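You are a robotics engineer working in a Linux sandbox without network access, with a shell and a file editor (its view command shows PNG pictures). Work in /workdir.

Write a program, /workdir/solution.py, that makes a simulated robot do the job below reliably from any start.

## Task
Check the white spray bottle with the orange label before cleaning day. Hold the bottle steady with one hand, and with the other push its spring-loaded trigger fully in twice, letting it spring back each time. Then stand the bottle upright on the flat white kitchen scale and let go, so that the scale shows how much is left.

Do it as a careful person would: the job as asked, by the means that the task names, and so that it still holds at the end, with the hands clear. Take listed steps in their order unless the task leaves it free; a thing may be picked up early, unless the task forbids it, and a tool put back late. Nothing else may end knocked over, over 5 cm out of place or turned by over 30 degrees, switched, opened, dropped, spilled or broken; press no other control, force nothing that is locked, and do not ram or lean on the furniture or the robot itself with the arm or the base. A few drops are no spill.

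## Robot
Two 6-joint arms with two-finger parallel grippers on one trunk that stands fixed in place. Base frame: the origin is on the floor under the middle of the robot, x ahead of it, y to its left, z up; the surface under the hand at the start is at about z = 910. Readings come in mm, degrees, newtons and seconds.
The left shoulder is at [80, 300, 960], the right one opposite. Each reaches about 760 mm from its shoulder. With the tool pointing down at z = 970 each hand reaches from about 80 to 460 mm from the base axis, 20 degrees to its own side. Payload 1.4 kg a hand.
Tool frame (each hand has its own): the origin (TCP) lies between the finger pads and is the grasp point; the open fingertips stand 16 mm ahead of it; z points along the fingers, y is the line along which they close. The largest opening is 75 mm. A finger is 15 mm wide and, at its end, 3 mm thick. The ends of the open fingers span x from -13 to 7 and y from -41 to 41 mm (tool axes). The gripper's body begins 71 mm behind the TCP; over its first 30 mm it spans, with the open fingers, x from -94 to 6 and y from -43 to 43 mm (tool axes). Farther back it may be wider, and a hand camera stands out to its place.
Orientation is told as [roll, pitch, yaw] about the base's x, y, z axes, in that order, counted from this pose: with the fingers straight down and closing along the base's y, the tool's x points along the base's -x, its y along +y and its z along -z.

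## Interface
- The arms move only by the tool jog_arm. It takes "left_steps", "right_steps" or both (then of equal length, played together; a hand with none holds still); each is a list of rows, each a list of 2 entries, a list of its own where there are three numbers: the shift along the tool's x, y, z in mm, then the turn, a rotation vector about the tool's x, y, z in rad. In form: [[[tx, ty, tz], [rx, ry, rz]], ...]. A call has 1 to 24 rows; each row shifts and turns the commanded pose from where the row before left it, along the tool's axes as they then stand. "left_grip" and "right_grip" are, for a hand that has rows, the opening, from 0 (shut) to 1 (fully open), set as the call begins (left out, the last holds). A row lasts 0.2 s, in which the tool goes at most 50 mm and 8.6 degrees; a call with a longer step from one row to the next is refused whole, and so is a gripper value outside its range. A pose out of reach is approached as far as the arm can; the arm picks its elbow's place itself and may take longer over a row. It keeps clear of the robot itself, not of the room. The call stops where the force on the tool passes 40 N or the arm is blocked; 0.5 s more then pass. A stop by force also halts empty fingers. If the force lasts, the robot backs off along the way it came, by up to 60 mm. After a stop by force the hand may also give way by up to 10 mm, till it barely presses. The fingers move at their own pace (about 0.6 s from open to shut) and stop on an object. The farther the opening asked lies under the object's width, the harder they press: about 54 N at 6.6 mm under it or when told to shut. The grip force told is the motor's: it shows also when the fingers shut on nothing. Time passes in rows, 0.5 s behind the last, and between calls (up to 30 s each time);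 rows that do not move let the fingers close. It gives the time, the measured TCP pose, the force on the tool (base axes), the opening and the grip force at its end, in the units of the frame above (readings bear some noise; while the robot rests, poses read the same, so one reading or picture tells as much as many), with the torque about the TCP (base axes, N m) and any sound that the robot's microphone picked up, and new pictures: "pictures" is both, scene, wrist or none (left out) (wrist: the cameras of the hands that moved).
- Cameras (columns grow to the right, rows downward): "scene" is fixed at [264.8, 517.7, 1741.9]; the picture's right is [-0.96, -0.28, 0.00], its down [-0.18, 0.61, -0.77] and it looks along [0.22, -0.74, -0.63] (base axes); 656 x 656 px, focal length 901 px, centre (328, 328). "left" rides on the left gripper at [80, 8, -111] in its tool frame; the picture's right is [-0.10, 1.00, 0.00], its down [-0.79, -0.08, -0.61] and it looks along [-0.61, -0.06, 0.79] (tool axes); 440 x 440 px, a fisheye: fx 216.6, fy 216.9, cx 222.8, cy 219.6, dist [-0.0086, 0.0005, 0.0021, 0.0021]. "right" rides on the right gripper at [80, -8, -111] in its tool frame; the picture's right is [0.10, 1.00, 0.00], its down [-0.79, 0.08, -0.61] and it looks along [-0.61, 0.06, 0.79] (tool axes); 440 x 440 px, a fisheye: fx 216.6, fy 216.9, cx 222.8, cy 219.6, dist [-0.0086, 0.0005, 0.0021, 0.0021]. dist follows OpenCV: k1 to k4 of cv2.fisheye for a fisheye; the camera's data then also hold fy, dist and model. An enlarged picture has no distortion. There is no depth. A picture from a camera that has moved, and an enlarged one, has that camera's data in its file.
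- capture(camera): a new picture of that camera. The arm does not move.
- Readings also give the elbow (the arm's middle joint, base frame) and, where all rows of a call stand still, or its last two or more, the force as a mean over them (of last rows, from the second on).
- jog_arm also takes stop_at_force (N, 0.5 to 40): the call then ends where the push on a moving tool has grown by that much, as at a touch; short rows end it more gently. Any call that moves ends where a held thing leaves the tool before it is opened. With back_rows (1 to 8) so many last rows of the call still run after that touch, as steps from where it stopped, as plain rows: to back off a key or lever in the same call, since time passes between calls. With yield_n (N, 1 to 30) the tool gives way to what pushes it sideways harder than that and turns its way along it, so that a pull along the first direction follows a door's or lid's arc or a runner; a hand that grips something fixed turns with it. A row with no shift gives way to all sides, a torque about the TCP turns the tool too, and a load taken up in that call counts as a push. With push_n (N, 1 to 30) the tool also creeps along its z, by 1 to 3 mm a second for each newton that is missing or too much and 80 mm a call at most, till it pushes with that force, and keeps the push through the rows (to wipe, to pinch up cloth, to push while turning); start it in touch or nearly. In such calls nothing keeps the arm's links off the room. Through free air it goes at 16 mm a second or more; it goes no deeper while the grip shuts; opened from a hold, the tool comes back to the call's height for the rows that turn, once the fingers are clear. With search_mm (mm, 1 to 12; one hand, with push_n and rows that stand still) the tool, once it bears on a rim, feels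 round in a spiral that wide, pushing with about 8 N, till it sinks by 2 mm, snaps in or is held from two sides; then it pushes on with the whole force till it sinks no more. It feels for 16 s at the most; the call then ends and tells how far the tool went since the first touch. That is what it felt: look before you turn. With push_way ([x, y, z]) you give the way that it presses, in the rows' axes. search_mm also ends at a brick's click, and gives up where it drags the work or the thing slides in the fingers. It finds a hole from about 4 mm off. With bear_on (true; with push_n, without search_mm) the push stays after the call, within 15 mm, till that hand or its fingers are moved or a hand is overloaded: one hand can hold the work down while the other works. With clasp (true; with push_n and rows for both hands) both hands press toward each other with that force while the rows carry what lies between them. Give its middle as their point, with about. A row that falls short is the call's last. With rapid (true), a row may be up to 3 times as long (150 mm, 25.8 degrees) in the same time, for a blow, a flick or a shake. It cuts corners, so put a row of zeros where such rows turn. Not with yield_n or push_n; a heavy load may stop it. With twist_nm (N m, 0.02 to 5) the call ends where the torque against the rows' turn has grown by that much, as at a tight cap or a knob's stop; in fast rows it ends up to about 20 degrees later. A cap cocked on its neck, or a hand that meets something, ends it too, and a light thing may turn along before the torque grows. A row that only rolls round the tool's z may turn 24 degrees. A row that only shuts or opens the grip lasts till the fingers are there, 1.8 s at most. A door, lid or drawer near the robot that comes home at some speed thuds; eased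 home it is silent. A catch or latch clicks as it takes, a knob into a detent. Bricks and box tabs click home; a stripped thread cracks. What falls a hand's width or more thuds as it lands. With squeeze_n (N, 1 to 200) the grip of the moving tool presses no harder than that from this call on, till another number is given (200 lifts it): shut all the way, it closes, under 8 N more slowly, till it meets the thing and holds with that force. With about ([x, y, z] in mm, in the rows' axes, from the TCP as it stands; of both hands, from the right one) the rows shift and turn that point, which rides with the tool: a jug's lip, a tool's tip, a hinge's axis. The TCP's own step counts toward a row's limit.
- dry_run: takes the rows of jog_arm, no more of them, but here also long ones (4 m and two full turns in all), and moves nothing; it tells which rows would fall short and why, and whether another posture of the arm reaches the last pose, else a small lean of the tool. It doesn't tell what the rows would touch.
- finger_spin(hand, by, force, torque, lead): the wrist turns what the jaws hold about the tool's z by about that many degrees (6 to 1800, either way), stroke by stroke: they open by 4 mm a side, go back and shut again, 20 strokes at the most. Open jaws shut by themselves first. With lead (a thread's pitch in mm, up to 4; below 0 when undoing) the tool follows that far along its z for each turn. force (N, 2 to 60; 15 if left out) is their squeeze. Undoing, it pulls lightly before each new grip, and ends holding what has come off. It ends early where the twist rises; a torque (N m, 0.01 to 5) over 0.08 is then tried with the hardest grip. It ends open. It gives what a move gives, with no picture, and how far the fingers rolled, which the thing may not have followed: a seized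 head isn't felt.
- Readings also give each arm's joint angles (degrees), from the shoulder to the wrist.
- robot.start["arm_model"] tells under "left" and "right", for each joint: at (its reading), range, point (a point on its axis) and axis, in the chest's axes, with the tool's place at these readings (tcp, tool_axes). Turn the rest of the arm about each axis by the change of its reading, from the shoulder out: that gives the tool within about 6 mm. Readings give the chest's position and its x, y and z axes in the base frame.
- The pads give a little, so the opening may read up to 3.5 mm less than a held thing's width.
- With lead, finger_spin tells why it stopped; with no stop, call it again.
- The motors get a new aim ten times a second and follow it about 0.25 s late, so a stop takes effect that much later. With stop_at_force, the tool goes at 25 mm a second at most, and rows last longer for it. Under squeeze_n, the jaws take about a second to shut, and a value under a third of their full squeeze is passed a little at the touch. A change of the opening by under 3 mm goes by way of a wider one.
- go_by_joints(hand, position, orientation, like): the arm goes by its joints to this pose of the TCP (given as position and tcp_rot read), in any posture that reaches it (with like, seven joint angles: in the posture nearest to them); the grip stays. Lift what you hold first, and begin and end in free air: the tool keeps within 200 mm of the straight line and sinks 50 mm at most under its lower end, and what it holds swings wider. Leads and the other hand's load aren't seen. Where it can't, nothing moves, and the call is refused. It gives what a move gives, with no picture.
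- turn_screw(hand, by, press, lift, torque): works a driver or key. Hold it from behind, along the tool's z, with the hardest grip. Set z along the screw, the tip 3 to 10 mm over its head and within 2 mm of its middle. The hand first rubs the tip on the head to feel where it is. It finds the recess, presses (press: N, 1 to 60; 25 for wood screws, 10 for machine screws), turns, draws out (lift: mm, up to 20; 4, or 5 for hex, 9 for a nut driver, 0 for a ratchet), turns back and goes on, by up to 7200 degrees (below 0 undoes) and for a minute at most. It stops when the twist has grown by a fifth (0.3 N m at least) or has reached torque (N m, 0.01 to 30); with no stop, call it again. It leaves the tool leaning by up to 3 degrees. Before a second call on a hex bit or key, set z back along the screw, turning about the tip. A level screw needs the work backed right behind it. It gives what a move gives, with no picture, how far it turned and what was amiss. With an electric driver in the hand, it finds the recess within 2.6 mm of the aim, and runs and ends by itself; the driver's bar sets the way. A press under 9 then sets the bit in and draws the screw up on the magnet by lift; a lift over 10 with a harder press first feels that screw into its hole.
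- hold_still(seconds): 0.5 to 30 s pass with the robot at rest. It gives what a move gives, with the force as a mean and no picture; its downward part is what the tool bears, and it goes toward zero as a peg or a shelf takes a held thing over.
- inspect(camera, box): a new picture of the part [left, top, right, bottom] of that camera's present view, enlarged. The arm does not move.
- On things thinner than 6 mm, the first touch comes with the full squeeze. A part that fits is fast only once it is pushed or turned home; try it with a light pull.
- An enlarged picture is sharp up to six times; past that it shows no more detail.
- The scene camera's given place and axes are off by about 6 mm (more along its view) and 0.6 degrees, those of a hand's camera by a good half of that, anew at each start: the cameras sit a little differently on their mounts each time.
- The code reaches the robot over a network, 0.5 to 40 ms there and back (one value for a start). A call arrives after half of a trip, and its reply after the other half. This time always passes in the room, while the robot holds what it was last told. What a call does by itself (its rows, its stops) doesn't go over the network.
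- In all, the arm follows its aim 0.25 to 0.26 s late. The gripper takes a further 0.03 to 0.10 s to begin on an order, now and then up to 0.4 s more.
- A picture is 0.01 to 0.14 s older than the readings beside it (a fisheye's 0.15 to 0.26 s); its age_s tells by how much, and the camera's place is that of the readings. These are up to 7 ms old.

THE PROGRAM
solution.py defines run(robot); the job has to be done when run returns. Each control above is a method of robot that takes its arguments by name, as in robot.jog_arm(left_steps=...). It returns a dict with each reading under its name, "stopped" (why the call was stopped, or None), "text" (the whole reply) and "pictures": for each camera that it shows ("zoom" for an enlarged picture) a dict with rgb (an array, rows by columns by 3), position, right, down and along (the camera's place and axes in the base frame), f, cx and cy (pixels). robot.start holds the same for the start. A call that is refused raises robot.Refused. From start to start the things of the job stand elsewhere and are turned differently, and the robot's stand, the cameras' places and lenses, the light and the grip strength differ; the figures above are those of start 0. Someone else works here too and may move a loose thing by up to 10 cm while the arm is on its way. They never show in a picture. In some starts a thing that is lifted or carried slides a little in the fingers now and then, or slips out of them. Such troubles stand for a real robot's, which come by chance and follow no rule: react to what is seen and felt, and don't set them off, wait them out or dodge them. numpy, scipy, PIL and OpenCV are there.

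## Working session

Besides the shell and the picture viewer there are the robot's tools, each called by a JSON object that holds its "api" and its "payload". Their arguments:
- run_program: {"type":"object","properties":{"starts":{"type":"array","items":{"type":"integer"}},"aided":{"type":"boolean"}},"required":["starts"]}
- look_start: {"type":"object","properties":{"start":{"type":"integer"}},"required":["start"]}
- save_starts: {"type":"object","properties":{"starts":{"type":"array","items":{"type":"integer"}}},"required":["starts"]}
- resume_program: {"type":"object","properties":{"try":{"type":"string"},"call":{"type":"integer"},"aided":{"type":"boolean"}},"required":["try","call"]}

Start 0 reads:
time_s: 0.0
left_position: [305.5, 299.2, 1031.4]
left_tcp_rot: [-0.4, 0.0, -0.1]
left_contact_force: [-0.4, -0.3, -0.1]
left_wrist_torque: [0.03, 0.0, 0.03]
left_gripper_width: 75.0
left_finger_force: 0.0
left_joint angles: [-0.1, 4.8, 0.0, 87.9, 87.4, 89.6, -0.2]
left_elbow: [101.1, 299.7, 1220.8]
right_position: [497.3, -299.9, 1035.5]
right_tcp_rot: [-0.7, -28.8, 0.6]
right_contact_force: [-0.7, 0.0, 0.6]
right_wrist_torque: [0.0, -0.03, -0.01]
right_gripper_width: 74.9
right_finger_force: 0.0
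right_joint angles: [0.2, 21.2, 0.0, 68.6, 61.5, 90.5, -0.3]
right_elbow: [175.1, -298.6, 1206.0]
chest position: [-0.0, 0.1, 960.0]
chest axes: [[1.0, 0.0, 0.0], [0.0, 1.0, 0.0], [0.0, 0.0, 1.0]]
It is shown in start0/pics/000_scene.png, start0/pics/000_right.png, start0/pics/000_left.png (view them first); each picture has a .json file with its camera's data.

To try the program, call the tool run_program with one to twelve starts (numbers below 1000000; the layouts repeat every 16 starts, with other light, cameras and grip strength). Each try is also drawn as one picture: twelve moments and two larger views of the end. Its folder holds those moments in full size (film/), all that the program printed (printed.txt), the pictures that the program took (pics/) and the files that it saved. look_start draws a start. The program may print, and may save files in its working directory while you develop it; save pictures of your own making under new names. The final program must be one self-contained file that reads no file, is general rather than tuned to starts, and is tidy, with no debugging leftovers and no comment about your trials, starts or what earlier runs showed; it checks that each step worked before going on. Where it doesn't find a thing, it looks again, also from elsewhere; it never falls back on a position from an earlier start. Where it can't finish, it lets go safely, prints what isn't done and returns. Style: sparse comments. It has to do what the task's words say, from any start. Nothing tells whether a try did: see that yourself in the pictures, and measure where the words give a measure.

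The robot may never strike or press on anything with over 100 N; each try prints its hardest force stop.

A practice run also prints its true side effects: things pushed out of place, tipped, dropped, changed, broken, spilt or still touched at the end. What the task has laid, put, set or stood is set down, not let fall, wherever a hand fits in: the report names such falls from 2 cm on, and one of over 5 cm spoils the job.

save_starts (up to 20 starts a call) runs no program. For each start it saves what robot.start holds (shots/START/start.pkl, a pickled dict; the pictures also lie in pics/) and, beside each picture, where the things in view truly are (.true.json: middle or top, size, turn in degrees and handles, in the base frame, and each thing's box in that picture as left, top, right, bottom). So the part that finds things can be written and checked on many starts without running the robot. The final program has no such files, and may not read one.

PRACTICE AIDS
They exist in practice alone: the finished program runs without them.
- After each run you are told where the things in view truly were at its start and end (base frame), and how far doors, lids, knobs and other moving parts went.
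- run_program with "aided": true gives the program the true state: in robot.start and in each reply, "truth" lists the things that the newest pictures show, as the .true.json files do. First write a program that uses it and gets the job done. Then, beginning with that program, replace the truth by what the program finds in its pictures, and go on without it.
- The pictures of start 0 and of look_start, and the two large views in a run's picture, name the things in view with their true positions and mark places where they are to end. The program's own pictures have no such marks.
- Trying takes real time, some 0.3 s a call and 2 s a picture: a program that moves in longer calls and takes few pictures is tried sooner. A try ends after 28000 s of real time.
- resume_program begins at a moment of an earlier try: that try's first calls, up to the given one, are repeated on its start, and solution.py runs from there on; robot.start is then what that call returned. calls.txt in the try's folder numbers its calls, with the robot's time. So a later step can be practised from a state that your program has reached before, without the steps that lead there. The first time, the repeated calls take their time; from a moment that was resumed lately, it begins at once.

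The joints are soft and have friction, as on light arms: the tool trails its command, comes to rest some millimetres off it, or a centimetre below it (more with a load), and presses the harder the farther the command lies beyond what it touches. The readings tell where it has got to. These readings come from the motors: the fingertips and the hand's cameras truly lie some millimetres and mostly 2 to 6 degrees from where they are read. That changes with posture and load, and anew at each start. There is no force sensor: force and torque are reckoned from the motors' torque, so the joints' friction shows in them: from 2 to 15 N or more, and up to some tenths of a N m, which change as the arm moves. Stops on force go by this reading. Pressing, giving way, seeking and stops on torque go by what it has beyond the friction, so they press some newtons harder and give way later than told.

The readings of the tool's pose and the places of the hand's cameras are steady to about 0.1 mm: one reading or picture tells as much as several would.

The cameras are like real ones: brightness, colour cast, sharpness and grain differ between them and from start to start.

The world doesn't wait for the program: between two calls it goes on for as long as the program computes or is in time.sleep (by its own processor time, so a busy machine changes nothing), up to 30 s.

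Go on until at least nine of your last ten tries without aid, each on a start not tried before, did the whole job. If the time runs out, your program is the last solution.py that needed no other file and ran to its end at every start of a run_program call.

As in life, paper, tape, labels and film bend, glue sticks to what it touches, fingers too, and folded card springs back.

```bash
cd /workdir; ls -laR . | head -50; cat start0/pics/*.json; nproc; python3 -V
```

```text
.:
total 16
drwxr-xr-x  4 agent agent 4096 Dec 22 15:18 .
drwxr-xr-x 22 root  root  4096 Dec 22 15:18 ..
drwxr-xr-x  2 agent agent 4096 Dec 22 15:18 pics
drwxr-xr-x  3 agent agent 4096 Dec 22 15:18 start0

./pics:
total 8
drwxr-xr-x 2 agent agent 4096 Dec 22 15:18 .
drwxr-xr-x 4 agent agent 4096 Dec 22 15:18 ..

./start0:
total 12
drwxr-xr-x 3 agent agent 4096 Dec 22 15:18 .
drwxr-xr-x 4 agent agent 4096 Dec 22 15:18 ..
drwxr-xr-x 2 agent agent 4096 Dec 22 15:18 pics

./start0/pics:
total 1120
drwxr-xr-x 2 agent agent   4096 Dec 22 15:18 .
drwxr-xr-x 3 agent agent   4096 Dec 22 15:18 ..
-rw-r--r-- 1 agent agent    273 Jan  1  1970 000_left.json
-rw-r--r-- 1 agent agent 256879 Jan  1  1970 000_left.png
-rw-r--r-- 1 agent agent    274 Jan  1  1970 000_right.json
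-rw-r--r-- 1 agent agent 246646 Jan  1  1970 000_right.png
-rw-r--r-- 1 agent agent    197 Jan  1  1970 000_scene.json
-rw-r--r-- 1 agent agent 617366 Jan  1  1970 000_scene.png
{"position": [224.6, 308.8, 1143.0], "right": [0.0995, 0.995, -0.0072], "down": [0.7869, -0.0742, 0.6126], "along": [0.6089, -0.0666, -0.7904], "f": 216.6, "cx": 222.8, "cy": 219.6, "fy": 216.9, "dist": [-0.0086, 0.0005, 0.0021, 0.0021], "model": "fisheye", "age_s": 0.231}{"position": [373.8, -308.0, 1094.1], "right": [-0.0895, 0.9943, -0.0573], "down": [0.3948, 0.0883, 0.9146], "along": [0.9144, 0.0593, -0.4005], "f": 216.6, "cx": 222.8, "cy": 219.6, "fy": 216.9, "dist": [-0.0086, 0.0005, 0.0021, 0.0021], "model": "fisheye", "age_s": 0.218}{"position": [264.8, 517.7, 1741.9], "right": [-0.9604, -0.2788, 0.0], "down": [-0.1769, 0.6094, -0.7729], "along": [0.2155, -0.7422, -0.6346], "f": 901.2, "cx": 328.0, "cy": 328.0, "age_s": 0.046}2
Python 3.13.15
```

View /workdir/start0/pics/000_scene.png

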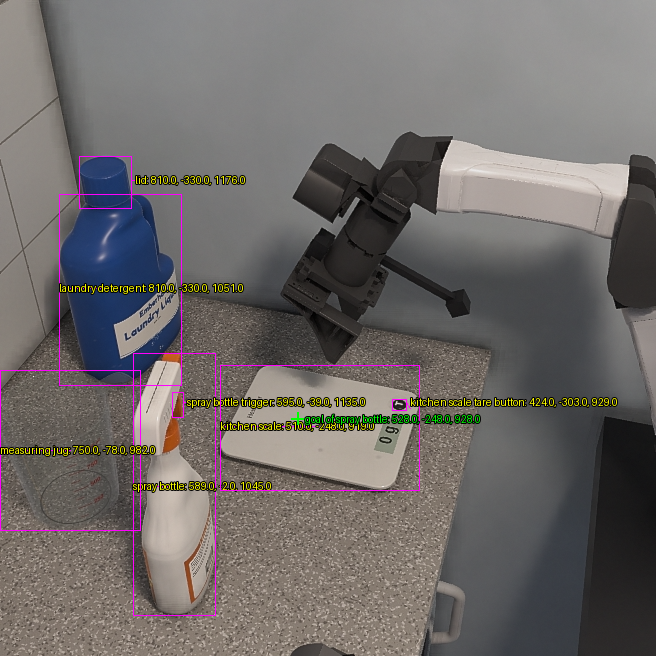

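View /workdir/start0/pics/000_right.png

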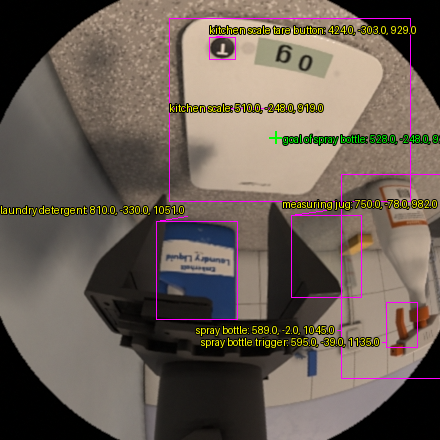

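View /workdir/start0/pics/000_left.png

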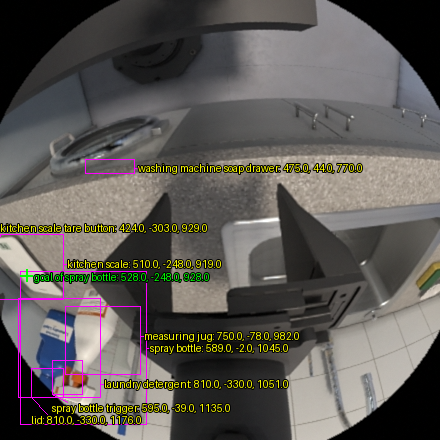

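{"api": "save_starts", "payload": {"starts": [0,1,2,3,4,5,6,7,8,9,10,11,12,13,14,15]}}

```text
shots/0: start.pkl, pics/000_scene.true.json, pics/000_right.true.json, pics/000_left.true.json
shots/1: start.pkl, pics/000_scene.true.json, pics/000_right.true.json, pics/000_left.true.json
shots/2: start.pkl, pics/000_scene.true.json, pics/000_right.true.json, pics/000_left.true.json
shots/3: start.pkl, pics/000_scene.true.json, pics/000_right.true.json, pics/000_left.true.json
shots/4: start.pkl, pics/000_scene.true.json, pics/000_right.true.json, pics/000_left.true.json
shots/5: start.pkl, pics/000_scene.true.json, pics/000_right.true.json, pics/000_left.true.json
shots/6: start.pkl, pics/000_scene.true.json, pics/000_right.true.json, pics/000_left.true.json
shots/7: start.pkl, pics/000_scene.true.json, pics/000_right.true.json, pics/000_left.true.json
shots/8: start.pkl, pics/000_scene.true.json, pics/000_right.true.json, pics/000_left.true.json
shots/9: start.pkl, pics/000_scene.true.json, pics/000_right.true.json, pics/000_left.true.json
shots/10: start.pkl, pics/000_scene.true.json, pics/000_right.true.json, pics/000_left.true.json
shots/11: start.pkl, pics/000_scene.true.json, pics/000_right.true.json, pics/000_left.true.json
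shots/12: start.pkl, pics/000_scene.true.json, pics/000_right.true.json, pics/000_left.true.json
shots/13: start.pkl, pics/000_scene.true.json, pics/000_right.true.json, pics/000_left.true.json
shots/14: start.pkl, pics/000_scene.true.json, pics/000_right.true.json, pics/000_left.true.json
shots/15: start.pkl, pics/000_scene.true.json, pics/000_right.true.json, pics/000_left.true.json
```

```bash
cd /workdir; ls shots/0 shots/0/pics; cat shots/0/pics/000_scene.true.json; echo; python3 -c "
import pickle,pprint
s=pickle.load(open('shots/0/start.pkl','rb'))
for k,v in s.items():
    if k=='pictures':
        for c,p in v.items(): print(c,{a:(b if a!='rgb' else b.shape) for a,b in p.items()})
    else: pprint.pprint((k,v),width=200)
"; pip list 2>/dev/null
```

```text
shots/0:
pics
start.pkl

shots/0/pics:
000_left.json
000_left.png
000_left.true.json
000_right.json
000_right.png
000_right.true.json
000_scene.json
000_scene.png
000_scene.true.json
{"time_s": 0.0, "things": [{"name": "spray bottle", "centre": [589.0, -2.0, 1045.0], "size": [111.0, 58.0, 270.0], "yaw": 98.0, "tilt": 0, "foot_top_z": [910.0, 1180.0], "box": [133, 353, 215, 615]}, {"name": "spray bottle trigger", "centre": [595.0, -39.0, 1135.0], "handles": [[596.0, -46.0, 1130.0]], "moves": "turns", "axis": [0.99, 0.15, 0.0], "pivot": [594.0, -35.0, 1158.0], "now": -0.0, "shut_open": [0.0, 20.0], "box": [172, 392, 183, 417]}, {"name": "kitchen scale pan", "top": [528.0, -248.0, 928.0], "size": [146.0, 140.0], "yaw": -90.0}, {"name": "kitchen scale", "centre": [510.0, -248.0, 919.0], "size": [170.0, 220.0, 18.0], "yaw": -90.0, "tilt": 0, "foot_top_z": [910.0, 928.0], "box": [220, 365, 419, 490]}, {"name": "kitchen scale tare button", "centre": [424.0, -303.0, 929.0], "handles": [[424.0, -303.0, 931.0]], "moves":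 "slides", "axis": [0.0, 0.0, -1.0], "now": -0.0, "shut_open": [0.0, 2.0], "box": [392, 399, 406, 410]}, {"name": "laundry detergent", "centre": [810.0, -330.0, 1051.0], "size": [165.0, 92.0, 283.0], "yaw": -98.0, "tilt": 0, "foot_top_z": [910.0, 1193.0], "handles": [[801.0, -396.0, 1073.0]], "box": [59, 194, 181, 385]}, {"name": "measuring jug", "centre": [750.0, -78.0, 982.0], "size": [173.0, 120.0, 145.0], "yaw": -120.0, "tilt": 0, "foot_top_z": [910.0, 1055.0], "handles": [[709.0, -147.0, 990.0]], "box": [0, 370, 140, 530]}, {"name": "lid", "centre": [810.0, -330.0, 1176.0], "size": [58.0, 58.0, 40.0], "yaw": -98.0, "tilt": 0, "foot_top_z": [1156.0, 1196.0], "box": [79, 156, 131, 208]}, {"name": "washing machine soap drawer", "centre": [475.0, 44.0, 770.0], "handles": [[370.0, 48.0, 751.0]], "moves": "slides", "axis": [-1.0, 0.0, 0.0], "now": 0.0, "shut_open": [0.0, 200.0]}]}
('stopped', None)
('text',
 'time_s: 0.0\n'
 'left_position: [305.5, 299.2, 1031.4]\n'
 'left_tcp_rot: [-0.4, 0.0, -0.1]\n'
 'left_contact_force: [-0.4, -0.3, -0.1]\n'
 'left_wrist_torque: [0.03, 0.0, 0.03]\n'
 'left_gripper_width: 75.0\n'
 'left_finger_force: 0.0\n'
 'left_joint angles: [-0.1, 4.8, 0.0, 87.9, 87.4, 89.6, -0.2]\n'
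 'left_elbow: [101.1, 299.7, 1220.8]\n'
 'right_position: [497.3, -299.9, 1035.5]\n'
 'right_tcp_rot: [-0.7, -28.8, 0.6]\n'
 'right_contact_force: [-0.7, 0.0, 0.6]\n'
 'right_wrist_torque: [0.0, -0.03, -0.01]\n'
 'right_gripper_width: 74.9\n'
 'right_finger_force: 0.0\n'
 'right_joint angles: [0.2, 21.2, 0.0, 68.6, 61.5, 90.5, -0.3]\n'
 'right_elbow: [175.1, -298.6, 1206.0]\n'
 'chest position: [-0.0, 0.1, 960.0]\n'
 'chest axes: [[1.0, 0.0, 0.0], [0.0, 1.0, 0.0], [0.0, 0.0, 1.0]]')
('time_s', 0.0)
('left_position', [305.5, 299.2, 1031.4])
('left_tcp_rot', [-0.4, 0.0, -0.1])
('left_contact_force', [-0.4, -0.3, -0.1])
('left_wrist_torque', [0.03, 0.0, 0.03])
('left_gripper_width', 75.0)
('left_finger_force', 0.0)
('left_joint angles', [-0.1, 4.8, 0.0, 87.9, 87.4, 89.6, -0.2])
('left_elbow', [101.1, 299.7, 1220.8])
('right_position', [497.3, -299.9, 1035.5])
('right_tcp_rot', [-0.7, -28.8, 0.6])
('right_contact_force', [-0.7, 0.0, 0.6])
('right_wrist_torque', [0.0, -0.03, -0.01])
('right_gripper_width', 74.9)
('right_finger_force', 0.0)
('right_joint angles', [0.2, 21.2, 0.0, 68.6, 61.5, 90.5, -0.3])
('right_elbow', [175.1, -298.6, 1206.0])
('chest position', [-0.0, 0.1, 960.0])
('chest axes', [[1.0, 0.0, 0.0], [0.0, 1.0, 0.0], [0.0, 0.0, 1.0]])
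scene {'position': array([ 264.8,  517.7, 1741.9]), 'right': array([-0.9604, -0.2788,  0.    ]), 'down': array([-0.1769,  0.6094, -0.7729]), 'along': array([ 0.2155, -0.7422, -0.6346]), 'f': 901.2, 'cx': 328.0, 'cy': 328.0, 'age_s': 0.046, 'rgb': (656, 656, 3)}
right {'position': array([ 373.8, -308. , 1094.1]), 'right': array([-0.0895,  0.9943, -0.0573]), 'down': array([0.3948, 0.0883, 0.9146]), 'along': array([ 0.9144,  0.0593, -0.4005]), 'f': 216.6, 'cx': 222.8, 'cy': 219.6, 'fy': 216.9, 'dist': array([-0.0086,  0.0005,  0.0021,  0.0021]), 'model': 'fisheye', 'age_s': 0.218, 'rgb': (440, 440, 3)}
left {'position': array([ 224.6,  308.8, 1143. ]), 'right': array([ 0.0995,  0.995 , -0.0072]), 'down': array([ 0.7869, -0.0742,  0.6126]), 'along': array([ 0.6089, -0.0666, -0.7904]), 'f': 216.6, 'cx': 222.8, 'cy': 219.6, 'fy': 216.9, 'dist': array([-0.0086,  0.0005,  0.0021,  0.0021]), 'model': 'fisheye', 'age_s': 0.231, 'rgb': (440, 440, 3)}
('arm_model',
 {'left': {'at': [-0.09, 4.79, 0.0, 87.88, 87.37, 89.58, -0.19],
           'axis': [[0.0, 0.0, -1.0], [-0.0015, 1.0, 0.0], [0.0, 0.0, 0.0], [-0.0015, 1.0, 0.0], [-0.0015, 1.0, 0.0], [1.0, 0.0015, -0.0006], [0.0006, 0.0073, 1.0]],
           'point': [[60.0, 300.0, -40.9], [80.0, 300.0, 0.0], [80.0, 300.0, 0.0], [102.1, 300.0, 263.1], [349.6, 300.4, 311.6], [389.0, 300.5, 237.6], [349.5, 300.2, 202.3]],
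           'range': [[-148.0, 173.0], [-88.0, 118.0], [0.0, 0.0], [2.0, 175.0], [-88.0, 88.0], [2.0, 178.0], [-118.0, 118.0]],
           'slides': [False, False, False, False, False, False, False],
           'tcp': [305.4, 299.3, 71.3],
           'tool_axes': [[-1.0, 0.0018, 0.0006], [0.0018, 1.0, -0.0073], [-0.0006, -0.0073, -1.0]]},
  'right': {'at': [0.21, 21.16, 0.0, 68.59, 61.47, 90.5, -0.32],
            'axis': [[0.0, 0.0, 1.0], [-0.0036, 1.0, 0.0], [0.0, 0.0, 0.0], [-0.0036, 1.0, 0.0], [-0.0036, 1.0, 0.0], [-0.8765, -0.0032, -0.4815], [0.4815, -0.0069, -0.8764]],
            'point': [[60.0, -300.0, -40.9], [80.0, -299.9, 0.0], [80.0, -299.9, 0.0], [175.3, -299.6, 246.2], [420.0, -298.7, 307.3], [490.3, -298.4, 261.4], [472.7, -298.8, 211.5]],
            'range': [[-148.0, 173.0], [-88.0, 118.0], [0.0, 0.0], [2.0, 175.0], [-88.0, 88.0], [2.0, 178.0], [-118.0, 118.0]],
            'slides': [False, False, False, False, False, False, False],
            'tcp': [497.2, -300.1, 75.5],
            'tool_axes': [[-0.8764, -0.0088, -0.4814], [-0.0044, 0.9999, -0.0103], [0.4815, -0.0069, -0.8764]]}})
```

```bash
cd /workdir; python3 -c "
from PIL import Image
for g in range(4):
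    im=Image.new('RGB',(1312,1312))
    for i in range(4):
        im.paste(Image.open(f'shots/{g*4+i}/pics/000_scene.png'),((i%2)*656,(i//2)*656))
    im.save(f'pics/m{g}.png')
"; python3 -c "
import json,pickle
for i in range(16):
    t=json.load(open(f'shots/{i}/pics/000_scene.true.json'))
    s=pickle.load(open(f'shots/{i}/start.pkl','rb'))
    print(i, s['pictures']['scene']['position'], s['left_position'],s['left_tcp_rot'],s['right_position'],s['right_tcp_rot'],s['chest position'])
    print(json.dumps(t)[:0])
"
```

```text
0 [ 264.8  517.7 1741.9] [305.5, 299.2, 1031.4] [-0.4, 0.0, -0.1] [497.3, -299.9, 1035.5] [-0.7, -28.8, 0.6] [-0.0, 0.1, 960.0]

1 [ 252.9  538.5 1720.9] [306.9, 301.0, 884.9] [0.4, -0.4, -0.3] [302.9, -300.1, 884.3] [0.4, 0.6, 0.0] [-0.1, 0.1, 960.0]

2 [  58.1  554.5 1754.5] [237.7, 463.9, 1034.6] [0.8, -0.2, 0.2] [496.1, -299.5, 1035.8] [0.2, -28.7, 0.3] [-0.1, -0.0, 960.1]

3 [ 268.4  588.8 1858.2] [235.6, 460.5, 1033.7] [-0.3, 0.5, 0.2] [496.3, -299.3, 1035.1] [-0.6, -28.6, 0.6] [-0.1, 0.1, 960.0]

4 [  52.   404.8 1715.6] [306.9, 299.7, 884.5] [0.4, -0.3, -0.5] [304.3, -300.0, 884.4] [0.4, 0.3, 0.0] [0.0, 0.0, 959.9]

5 [  48.2  538.5 1599.3] [308.4, 301.8, 885.4] [0.4, -0.7, -0.2] [306.9, -298.0, 884.2] [0.3, -0.4, 0.6] [0.0, -0.1, 960.1]

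6 [  68.9  680.2 1640.4] [243.6, 468.3, 1031.9] [1.4, -1.1, 0.2] [494.8, -302.0, 1034.0] [-0.5, -28.1, 0.3] [0.2, -0.0, 959.9]

7 [ 219.5  507.3 1721.6] [306.0, 299.8, 1033.3] [-0.1, -0.3, -0.3] [496.8, -298.9, 1035.6] [0.2, -28.8, 0.3] [-0.1, 0.0, 960.0]

8 [ 856.7 -371.  1764.8] [305.9, 299.8, 884.5] [0.5, 0.0, -0.6] [307.1, -302.0, 884.5] [-0.4, -0.4, 0.0] [-0.1, -0.0, 960.2]

9 [  73.2  508.6 1667.8] [306.0, 298.5, 1033.3] [-0.2, -0.2, -0.6] [236.2, -459.6, 1033.5] [0.6, 0.2, -0.3] [0.1, -0.0, 959.9]

10 [  91.5  954.5 1711. ] [305.9, 297.4, 884.5] [-0.6, -0.2, -0.6] [306.3, -299.8, 884.4] [0.5, -0.2, 0.0] [-0.0, -0.1, 960.0]

11 [   9.4  595.6 2013.8] [305.1, 300.5, 1033.1] [0.5, 0.1, -0.5] [496.7, -298.4, 1035.9] [-0.2, -28.7, 0.6] [-0.0, 0.0, 960.0]

12 [ 205.9  732.3 1719.6] [236.8, 462.7, 1034.4] [0.4, 0.1, 0.4] [496.0, -303.4, 1036.0] [-0.5, -28.7, 0.0] [0.0, 0.0, 960.1]

13 [ -52.3 1206.8 1994.8] [302.1, 298.5, 888.2] [-0.3, 0.8, -0.6] [306.4, -300.4, 884.7] [0.4, -0.2, 0.0] [-0.1, -0.1, 959.8]

14 [ 797.3  953.  1724.4] [307.4, 297.9, 1031.2] [-0.3, -0.5, -0.5] [497.1, -304.0, 1036.6] [-0.6, -28.9, 0.0] [-0.2, -0.0, 960.2]

15 [ 198.6  383.9 1808.5] [307.3, 297.7, 886.0] [-0.5, -0.4, -0.5] [308.2, -302.0, 884.9] [-0.4, -0.7, 0.1] [0.1, -0.0, 959.9]
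```

View /workdir/pics/m0.png

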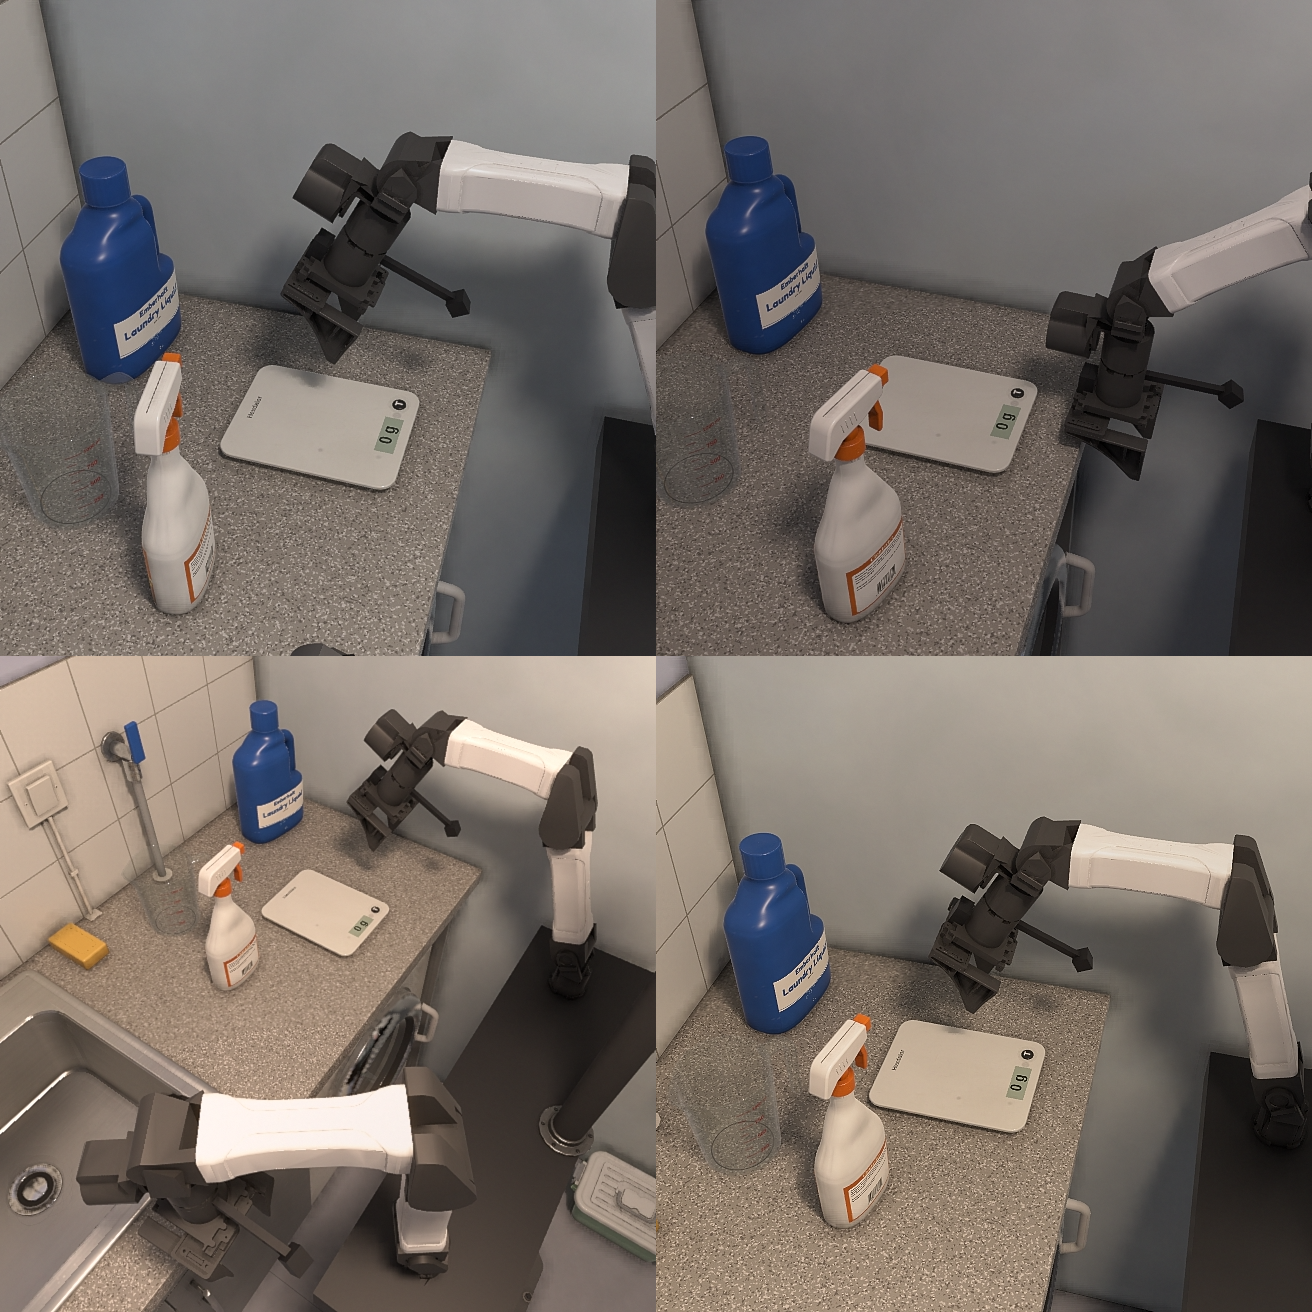

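View /workdir/pics/m1.png

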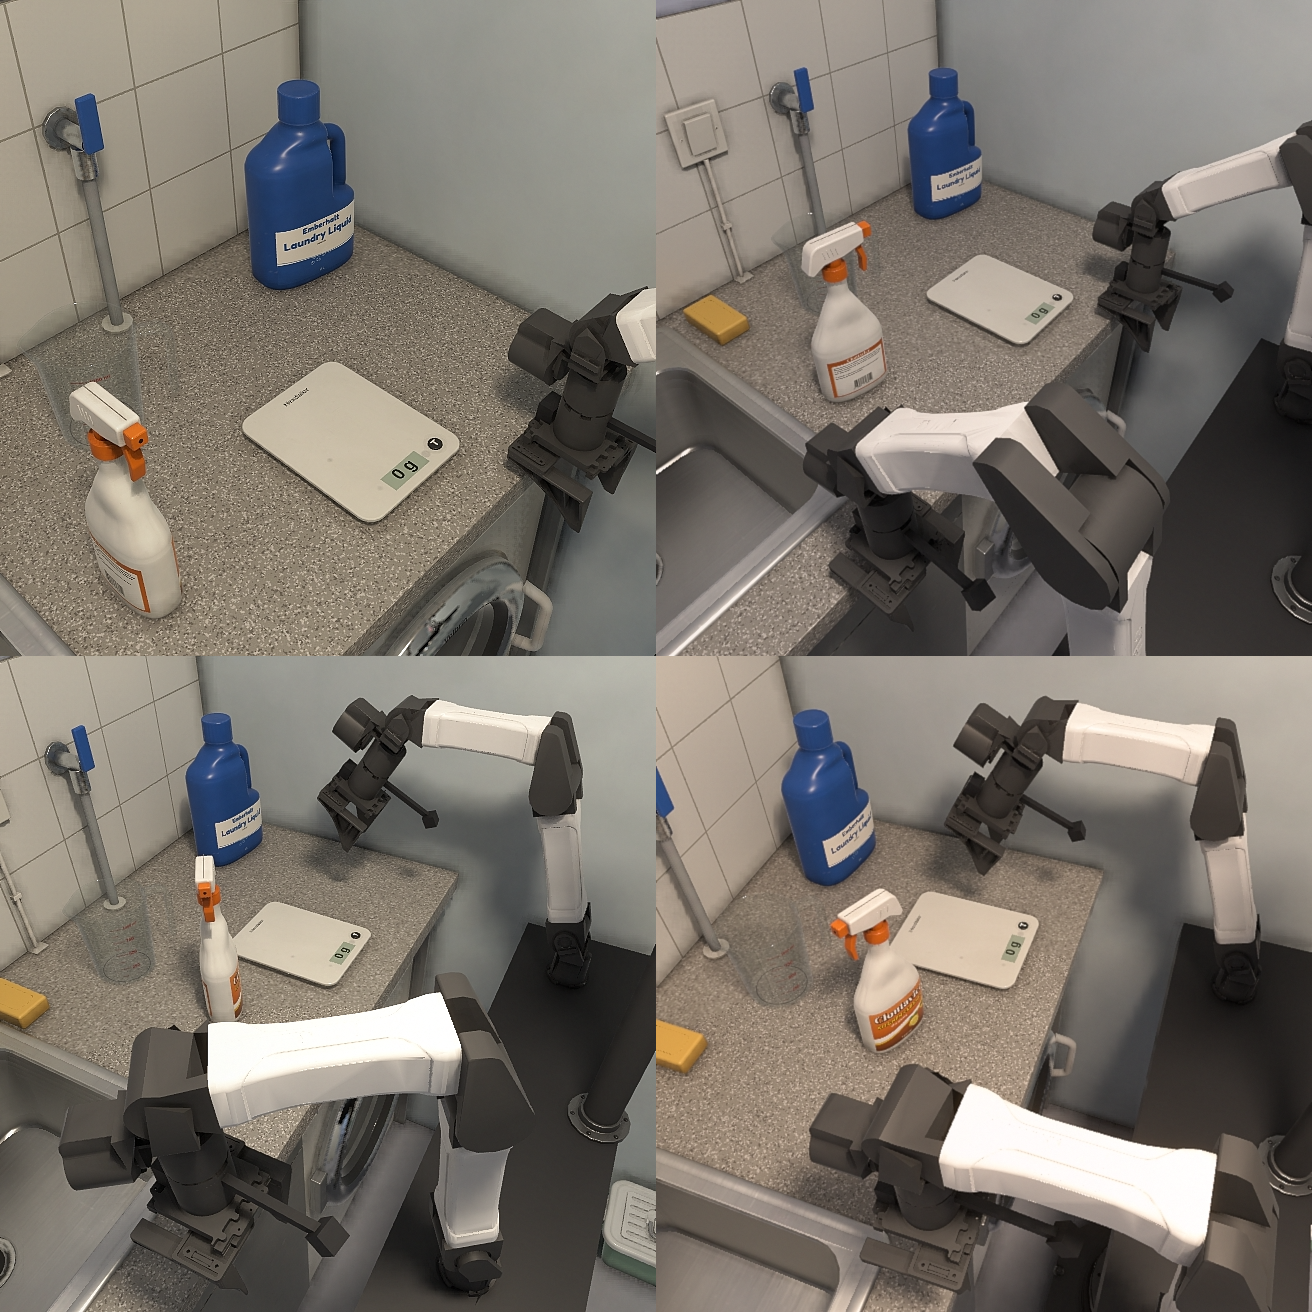

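View /workdir/pics/m2.png

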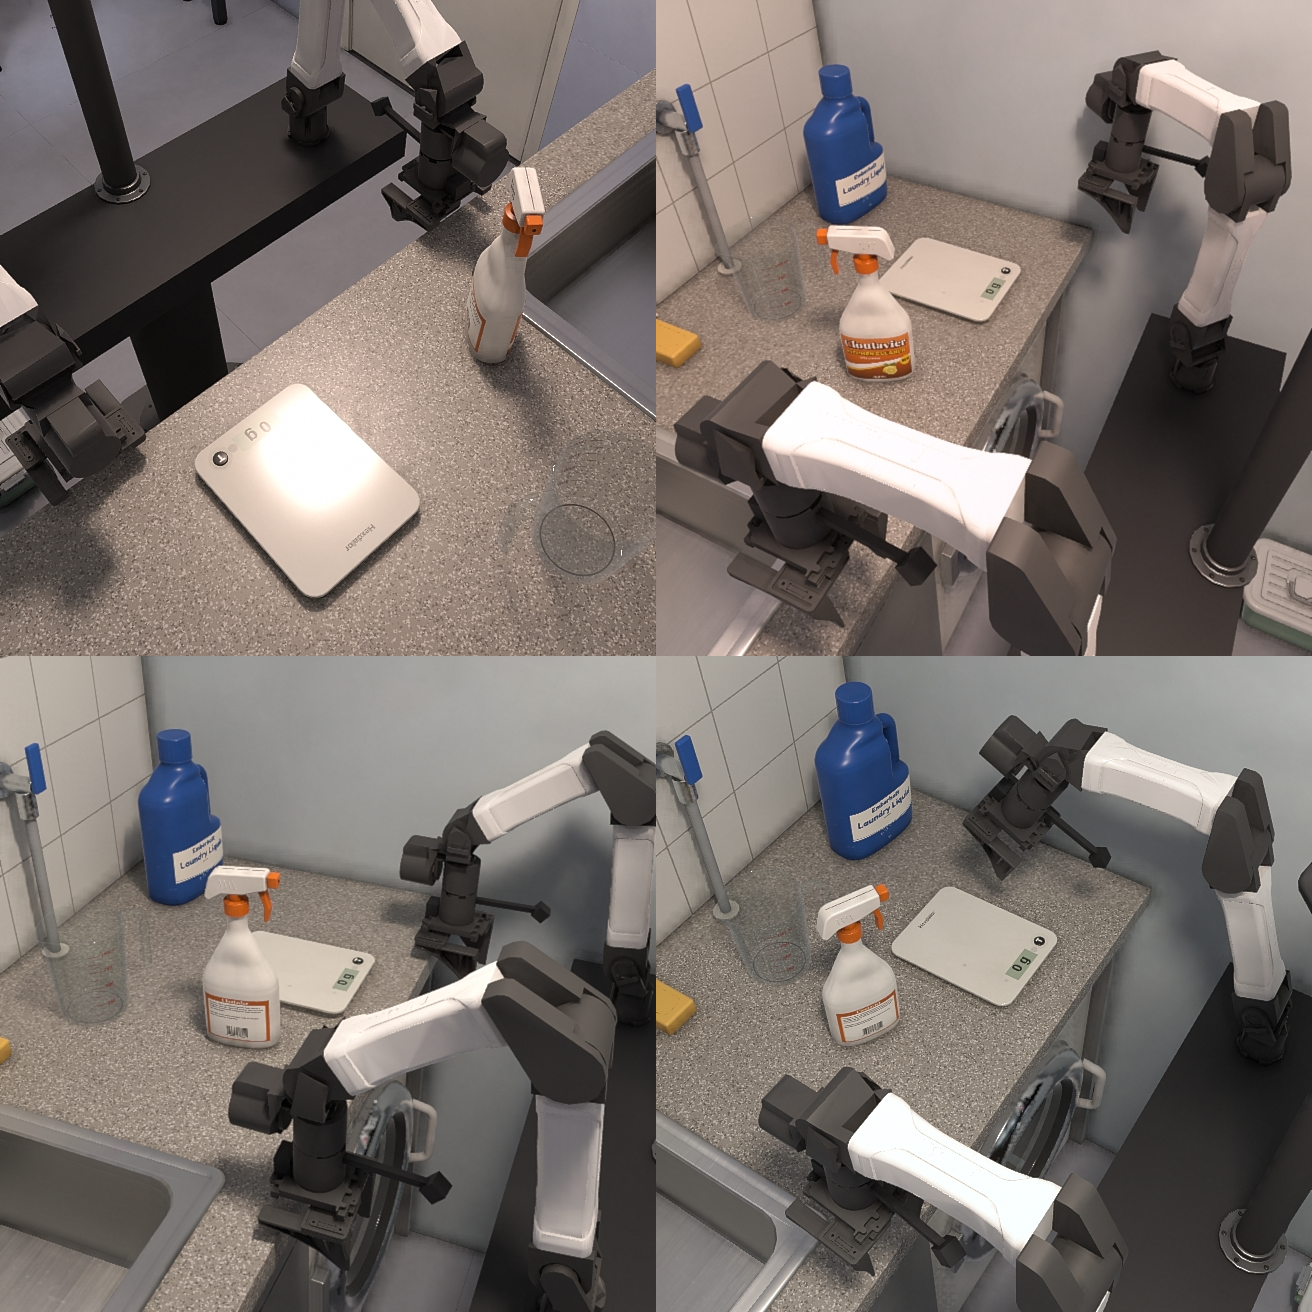

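View /workdir/pics/m3.png

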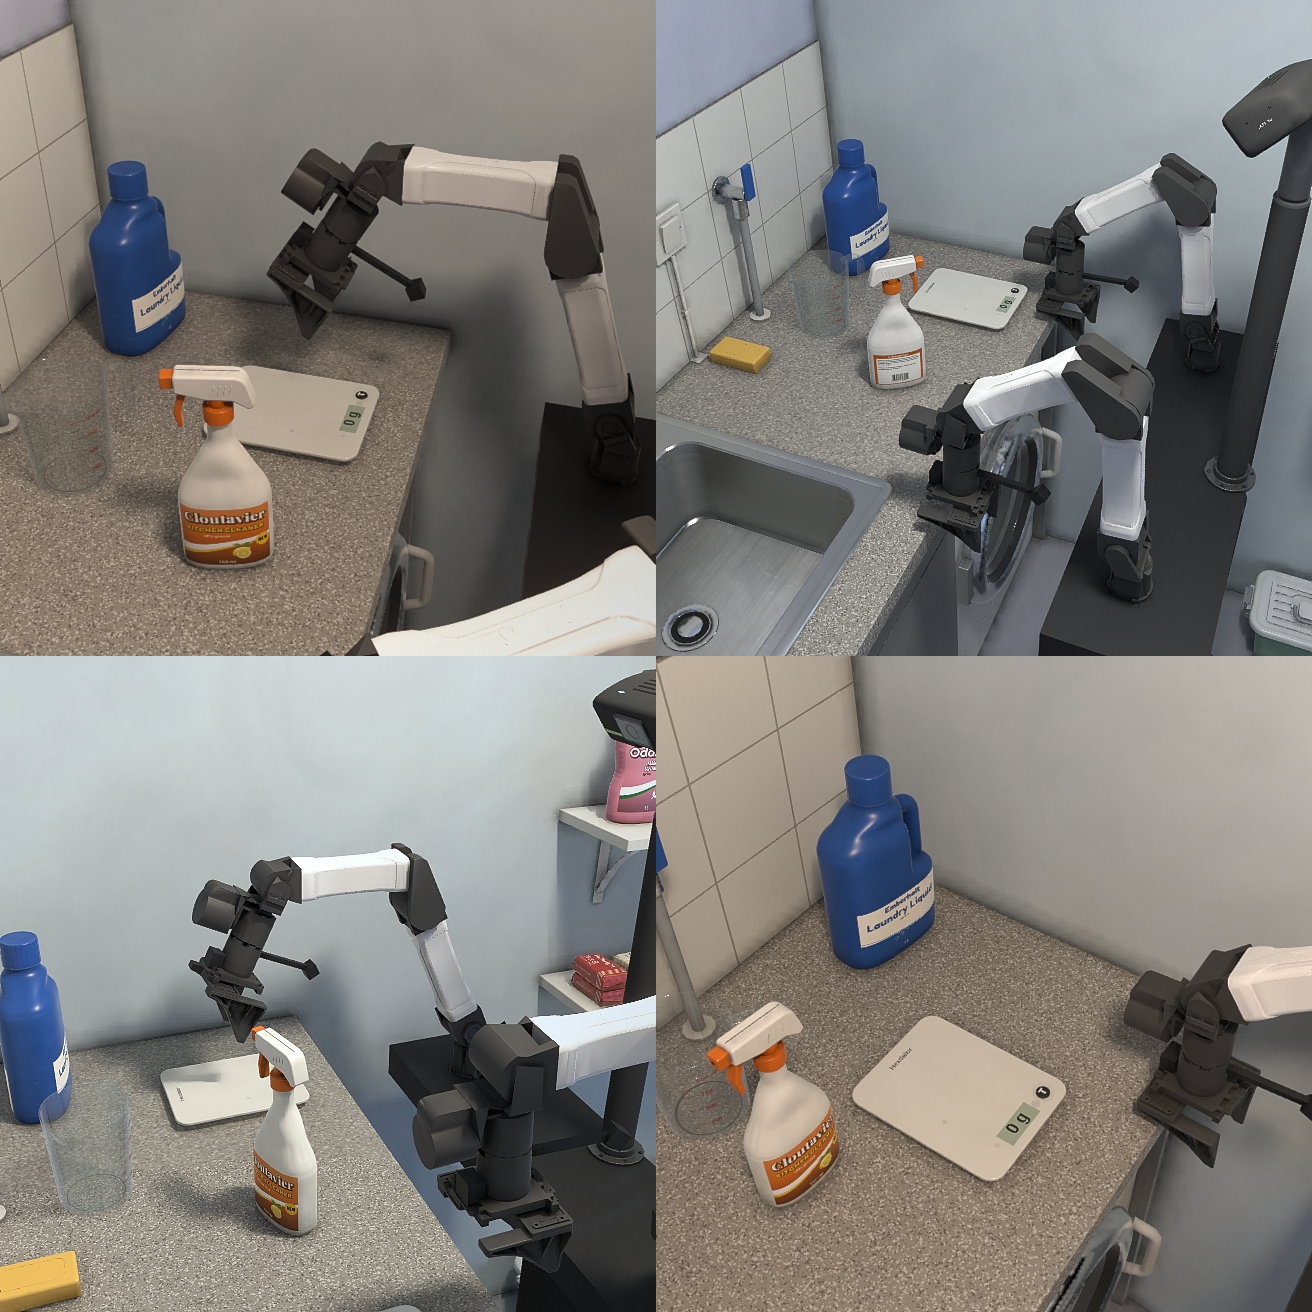

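```bash
cd /workdir; mkdir -p dev; cat > dev/kin0.py <<'E'
import pickle,numpy as np
from scipy.spatial.transform import Rotation as Rot
np.set_printoptions(precision=2,suppress=True,linewidth=160)
def fk(m,q):
    R=np.eye(3);t=np.zeros(3);pts=[];ax=[]
    for a,p,q0,qq in zip(m['axis'],m['point'],m['at'],q):
        a=np.array(a);p=np.array(p)
        pts.append(R@p+t);ax.append(R@a)
        if np.linalg.norm(a)<.5: continue
        r=Rot.from_rotvec(a/np.linalg.norm(a)*np.radians(qq-q0)).as_matrix()
        t=t+R@(p-r@p);R=R@r
    return R@np.array(m['tcp'])+t, R@np.array(m['tool_axes']).T,np.array(pts),np.array(ax)
for i in [0,1,2,9]:
  s=pickle.load(open(f'shots/{i}/start.pkl','rb'))
  for h in ['left','right']:
    p,R,pts,ax=fk(s['arm_model'][h],[0,0,0,90,0,90,0])
    print(i,h,s[h+'_joint angles'],p,R.T.ravel()); 
    if i==0: print(np.c_[pts,ax])
for i in range(16):
  s=pickle.load(open(f'shots/{i}/start.pkl','rb'))
  o=[]
  for h in ['left','right']:
    R=Rot.from_euler('xyz',s[h+'_tcp_rot'],degrees=True).as_matrix()@np.diag([-1,1,-1])
    c=s['pictures'][h]
    o+=[R.T@(c['position']-s[h+'_position']),R.T@c['along'],c['f'],c['cx'],c['cy']]
  print(i,*o,s['pictures']['scene']['f'],'dist' in s['pictures']['scene'])
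E
python3 dev/kin0.py; python3 -c "
import importlib
for m in ['matplotlib','numba','torch','sklearn','skimage','mujoco','trimesh']:
    print(m, importlib.util.find_spec(m) is not None)" 2>&1 | tail -8
```

```text
0 left [-0.1, 4.8, 0.0, 87.9, 87.4, 89.6, -0.2] [565.36 299.97 279.97] [ 0. -0. -1.  0.  1. -0.  1. -0.  0.]
[[ 60.   300.   -40.9    0.     0.    -1.  ]
 [ 80.   299.97   0.     0.     1.     0.  ]
 [ 80.   299.97   0.     0.     0.     0.  ]
 [ 80.05 299.94 264.03   0.     1.    -0.  ]
 [325.03 299.95 324.     0.     1.     0.  ]
 [399.   299.98 363.46  -0.     0.     1.  ]
 [434.33 300.   323.98  -1.     0.    -0.  ]]
0 right [0.2, 21.2, 0.0, 68.6, 61.5, 90.5, -0.3] [ 565.31 -300.01  280.09] [ 0. -0. -1. -0.  1. -0.  1.  0.  0.]
[[  60.   -300.    -40.9     0.      0.      1.  ]
 [  80.   -299.97    0.      0.      1.      0.  ]
 [  80.   -299.97    0.      0.      0.      0.  ]
 [  80.   -300.02  264.      0.      1.      0.  ]
 [ 324.97 -300.01  324.03    0.      1.     -0.  ]
 [ 399.05 -299.97  363.55    0.     -0.     -1.  ]
 [ 434.31 -300.    324.1     1.      0.      0.  ]]
1 left [0.0, 7.9, 0.0, 118.3, 53.5, 90.4, -0.2] [565.22 300.06 280.02] [ 0.  0. -1. -0.  1. -0.  1.  0.  0.]
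1 right [-0.3, 8.0, 0.0, 118.4, 54.2, 89.6, -0.3] [ 565.29 -300.04  279.97] [-0. -0. -1.  0.  1. -0.  1. -0. -0.]
2 left [-36.2, 1.3, 0.0, 90.7, 87.3, 90.5, -36.0] [565.3  299.97 280.  ] [-0.  0. -1. -0.  1.  0.  1.  0. -0.]
2 right [0.0, 21.0, 0.0, 68.6, 61.6, 89.6, -0.3] [ 565.35 -300.03  279.95] [ 0. -0. -1. -0.  1.  0.  1. -0.  0.]
9 left [0.2, 4.8, 0.0, 87.4, 87.6, 89.8, -0.4] [565.21 300.   279.94] [-0.  0. -1. -0.  1.  0.  1.  0. -0.]
9 right [-36.2, 1.5, 0.0, 90.8, 88.2, 89.6, -35.9] [ 565.27 -300.05  280.06] [-0.  0. -1.  0.  1.  0.  1. -0. -0.]
0 [  80.92    8.68 -111.66] [-0.61 -0.06  0.79] 216.6 222.8 219.6 [  80.06   -8.16 -110.79] [-0.61  0.06  0.79] 216.6 222.8 219.6 901.2 False
1 [  79.46    8.06 -111.7 ] [-0.61 -0.06  0.79] 216.6 222.8 219.6 [  80.27   -8.32 -111.13] [-0.61  0.06  0.79] 216.6 222.8 219.6 901.2 False
2 [  77.6     8.49 -108.36] [-0.61 -0.06  0.79] 216.6 222.8 219.6 [  80.23   -8.17 -110.76] [-0.61  0.06  0.79] 216.6 222.8 219.6 582.9 False
3 [  80.74    8.6  -111.45] [-0.61 -0.06  0.79] 216.6 222.8 219.6 [  80.03   -7.77 -110.87] [-0.61  0.06  0.79] 216.6 222.8 219.6 901.2 False
4 [  80.19    8.78 -111.76] [-0.61 -0.06  0.79] 216.6 222.8 219.6 [  80.18   -8.03 -110.94] [-0.61  0.06  0.79] 216.6 222.8 219.6 901.2 False
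5 [  80.67    8.79 -111.64] [-0.61 -0.06  0.79] 216.6 222.8 219.6 [  80.22   -8.17 -111.21] [-0.61  0.06  0.79] 216.6 222.8 219.6 618.9 False
6 [  81.05    8.01 -111.41] [-0.61 -0.06  0.79] 216.6 222.8 219.6 [  80.14   -7.52 -110.86] [-0.61  0.06  0.79] 216.6 222.8 219.6 632.5 False
7 [  79.75    6.88 -111.63] [-0.61 -0.06  0.79] 216.6 222.8 219.6 [  80.29   -8.16 -111.27] [-0.61  0.06  0.79] 216.6 222.8 219.6 653.4 False
8 [  80.38    8.63 -111.73] [-0.61 -0.06  0.79] 216.6 222.8 219.6 [  80.03   -8.28 -111.11] [-0.61  0.06  0.79] 216.6 222.8 219.6 801.8 False
9 [  80.61    8.96 -111.71] [-0.61 -0.06  0.79] 216.6 222.8 219.6 [  80.34   -7.76 -111.11] [-0.61  0.06  0.79] 216.6 222.8 219.6 646.9 False
10 [  79.72    8.59 -112.18] [-0.61 -0.06  0.79] 216.6 222.8 219.6 [  80.41   -8.13 -110.86] [-0.61  0.06  0.79] 216.6 222.8 219.6 901.2 False
11 [  80.85    7.47 -111.6 ] [-0.61 -0.06  0.79] 216.6 222.8 219.6 [  80.55   -7.49 -111.23] [-0.61  0.06  0.79] 216.6 222.8 219.6 901.2 False
12 [  79.65    7.04 -111.81] [-0.61 -0.06  0.79] 216.6 222.8 219.6 [  80.49   -8.17 -110.92] [-0.61  0.06  0.79] 216.6 222.8 219.6 901.2 False
13 [  80.97    8.48 -111.93] [-0.61 -0.06  0.79] 216.6 222.8 219.6 [  80.21   -7.93 -110.74] [-0.61  0.06  0.79] 216.6 222.8 219.6 901.2 False
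14 [  80.12    9.01 -111.75] [-0.61 -0.06  0.79] 216.6 222.8 219.6 [  80.56   -8.16 -110.98] [-0.61  0.06  0.79] 216.6 222.8 219.6 901.2 False
15 [  81.21    8.21 -111.45] [-0.61 -0.06  0.79] 216.6 222.8 219.6 [  80.16   -7.93 -110.83] [-0.61  0.06  0.79] 216.6 222.8 219.6 901.2 False
Traceback (most recent call last):
  File "<string>", line 4, in <module>
    print(m, importlib.util.find_spec(m) is not None)
             ^^^^^^^^^^^^^^
AttributeError: module 'importlib' has no attribute 'util'
```

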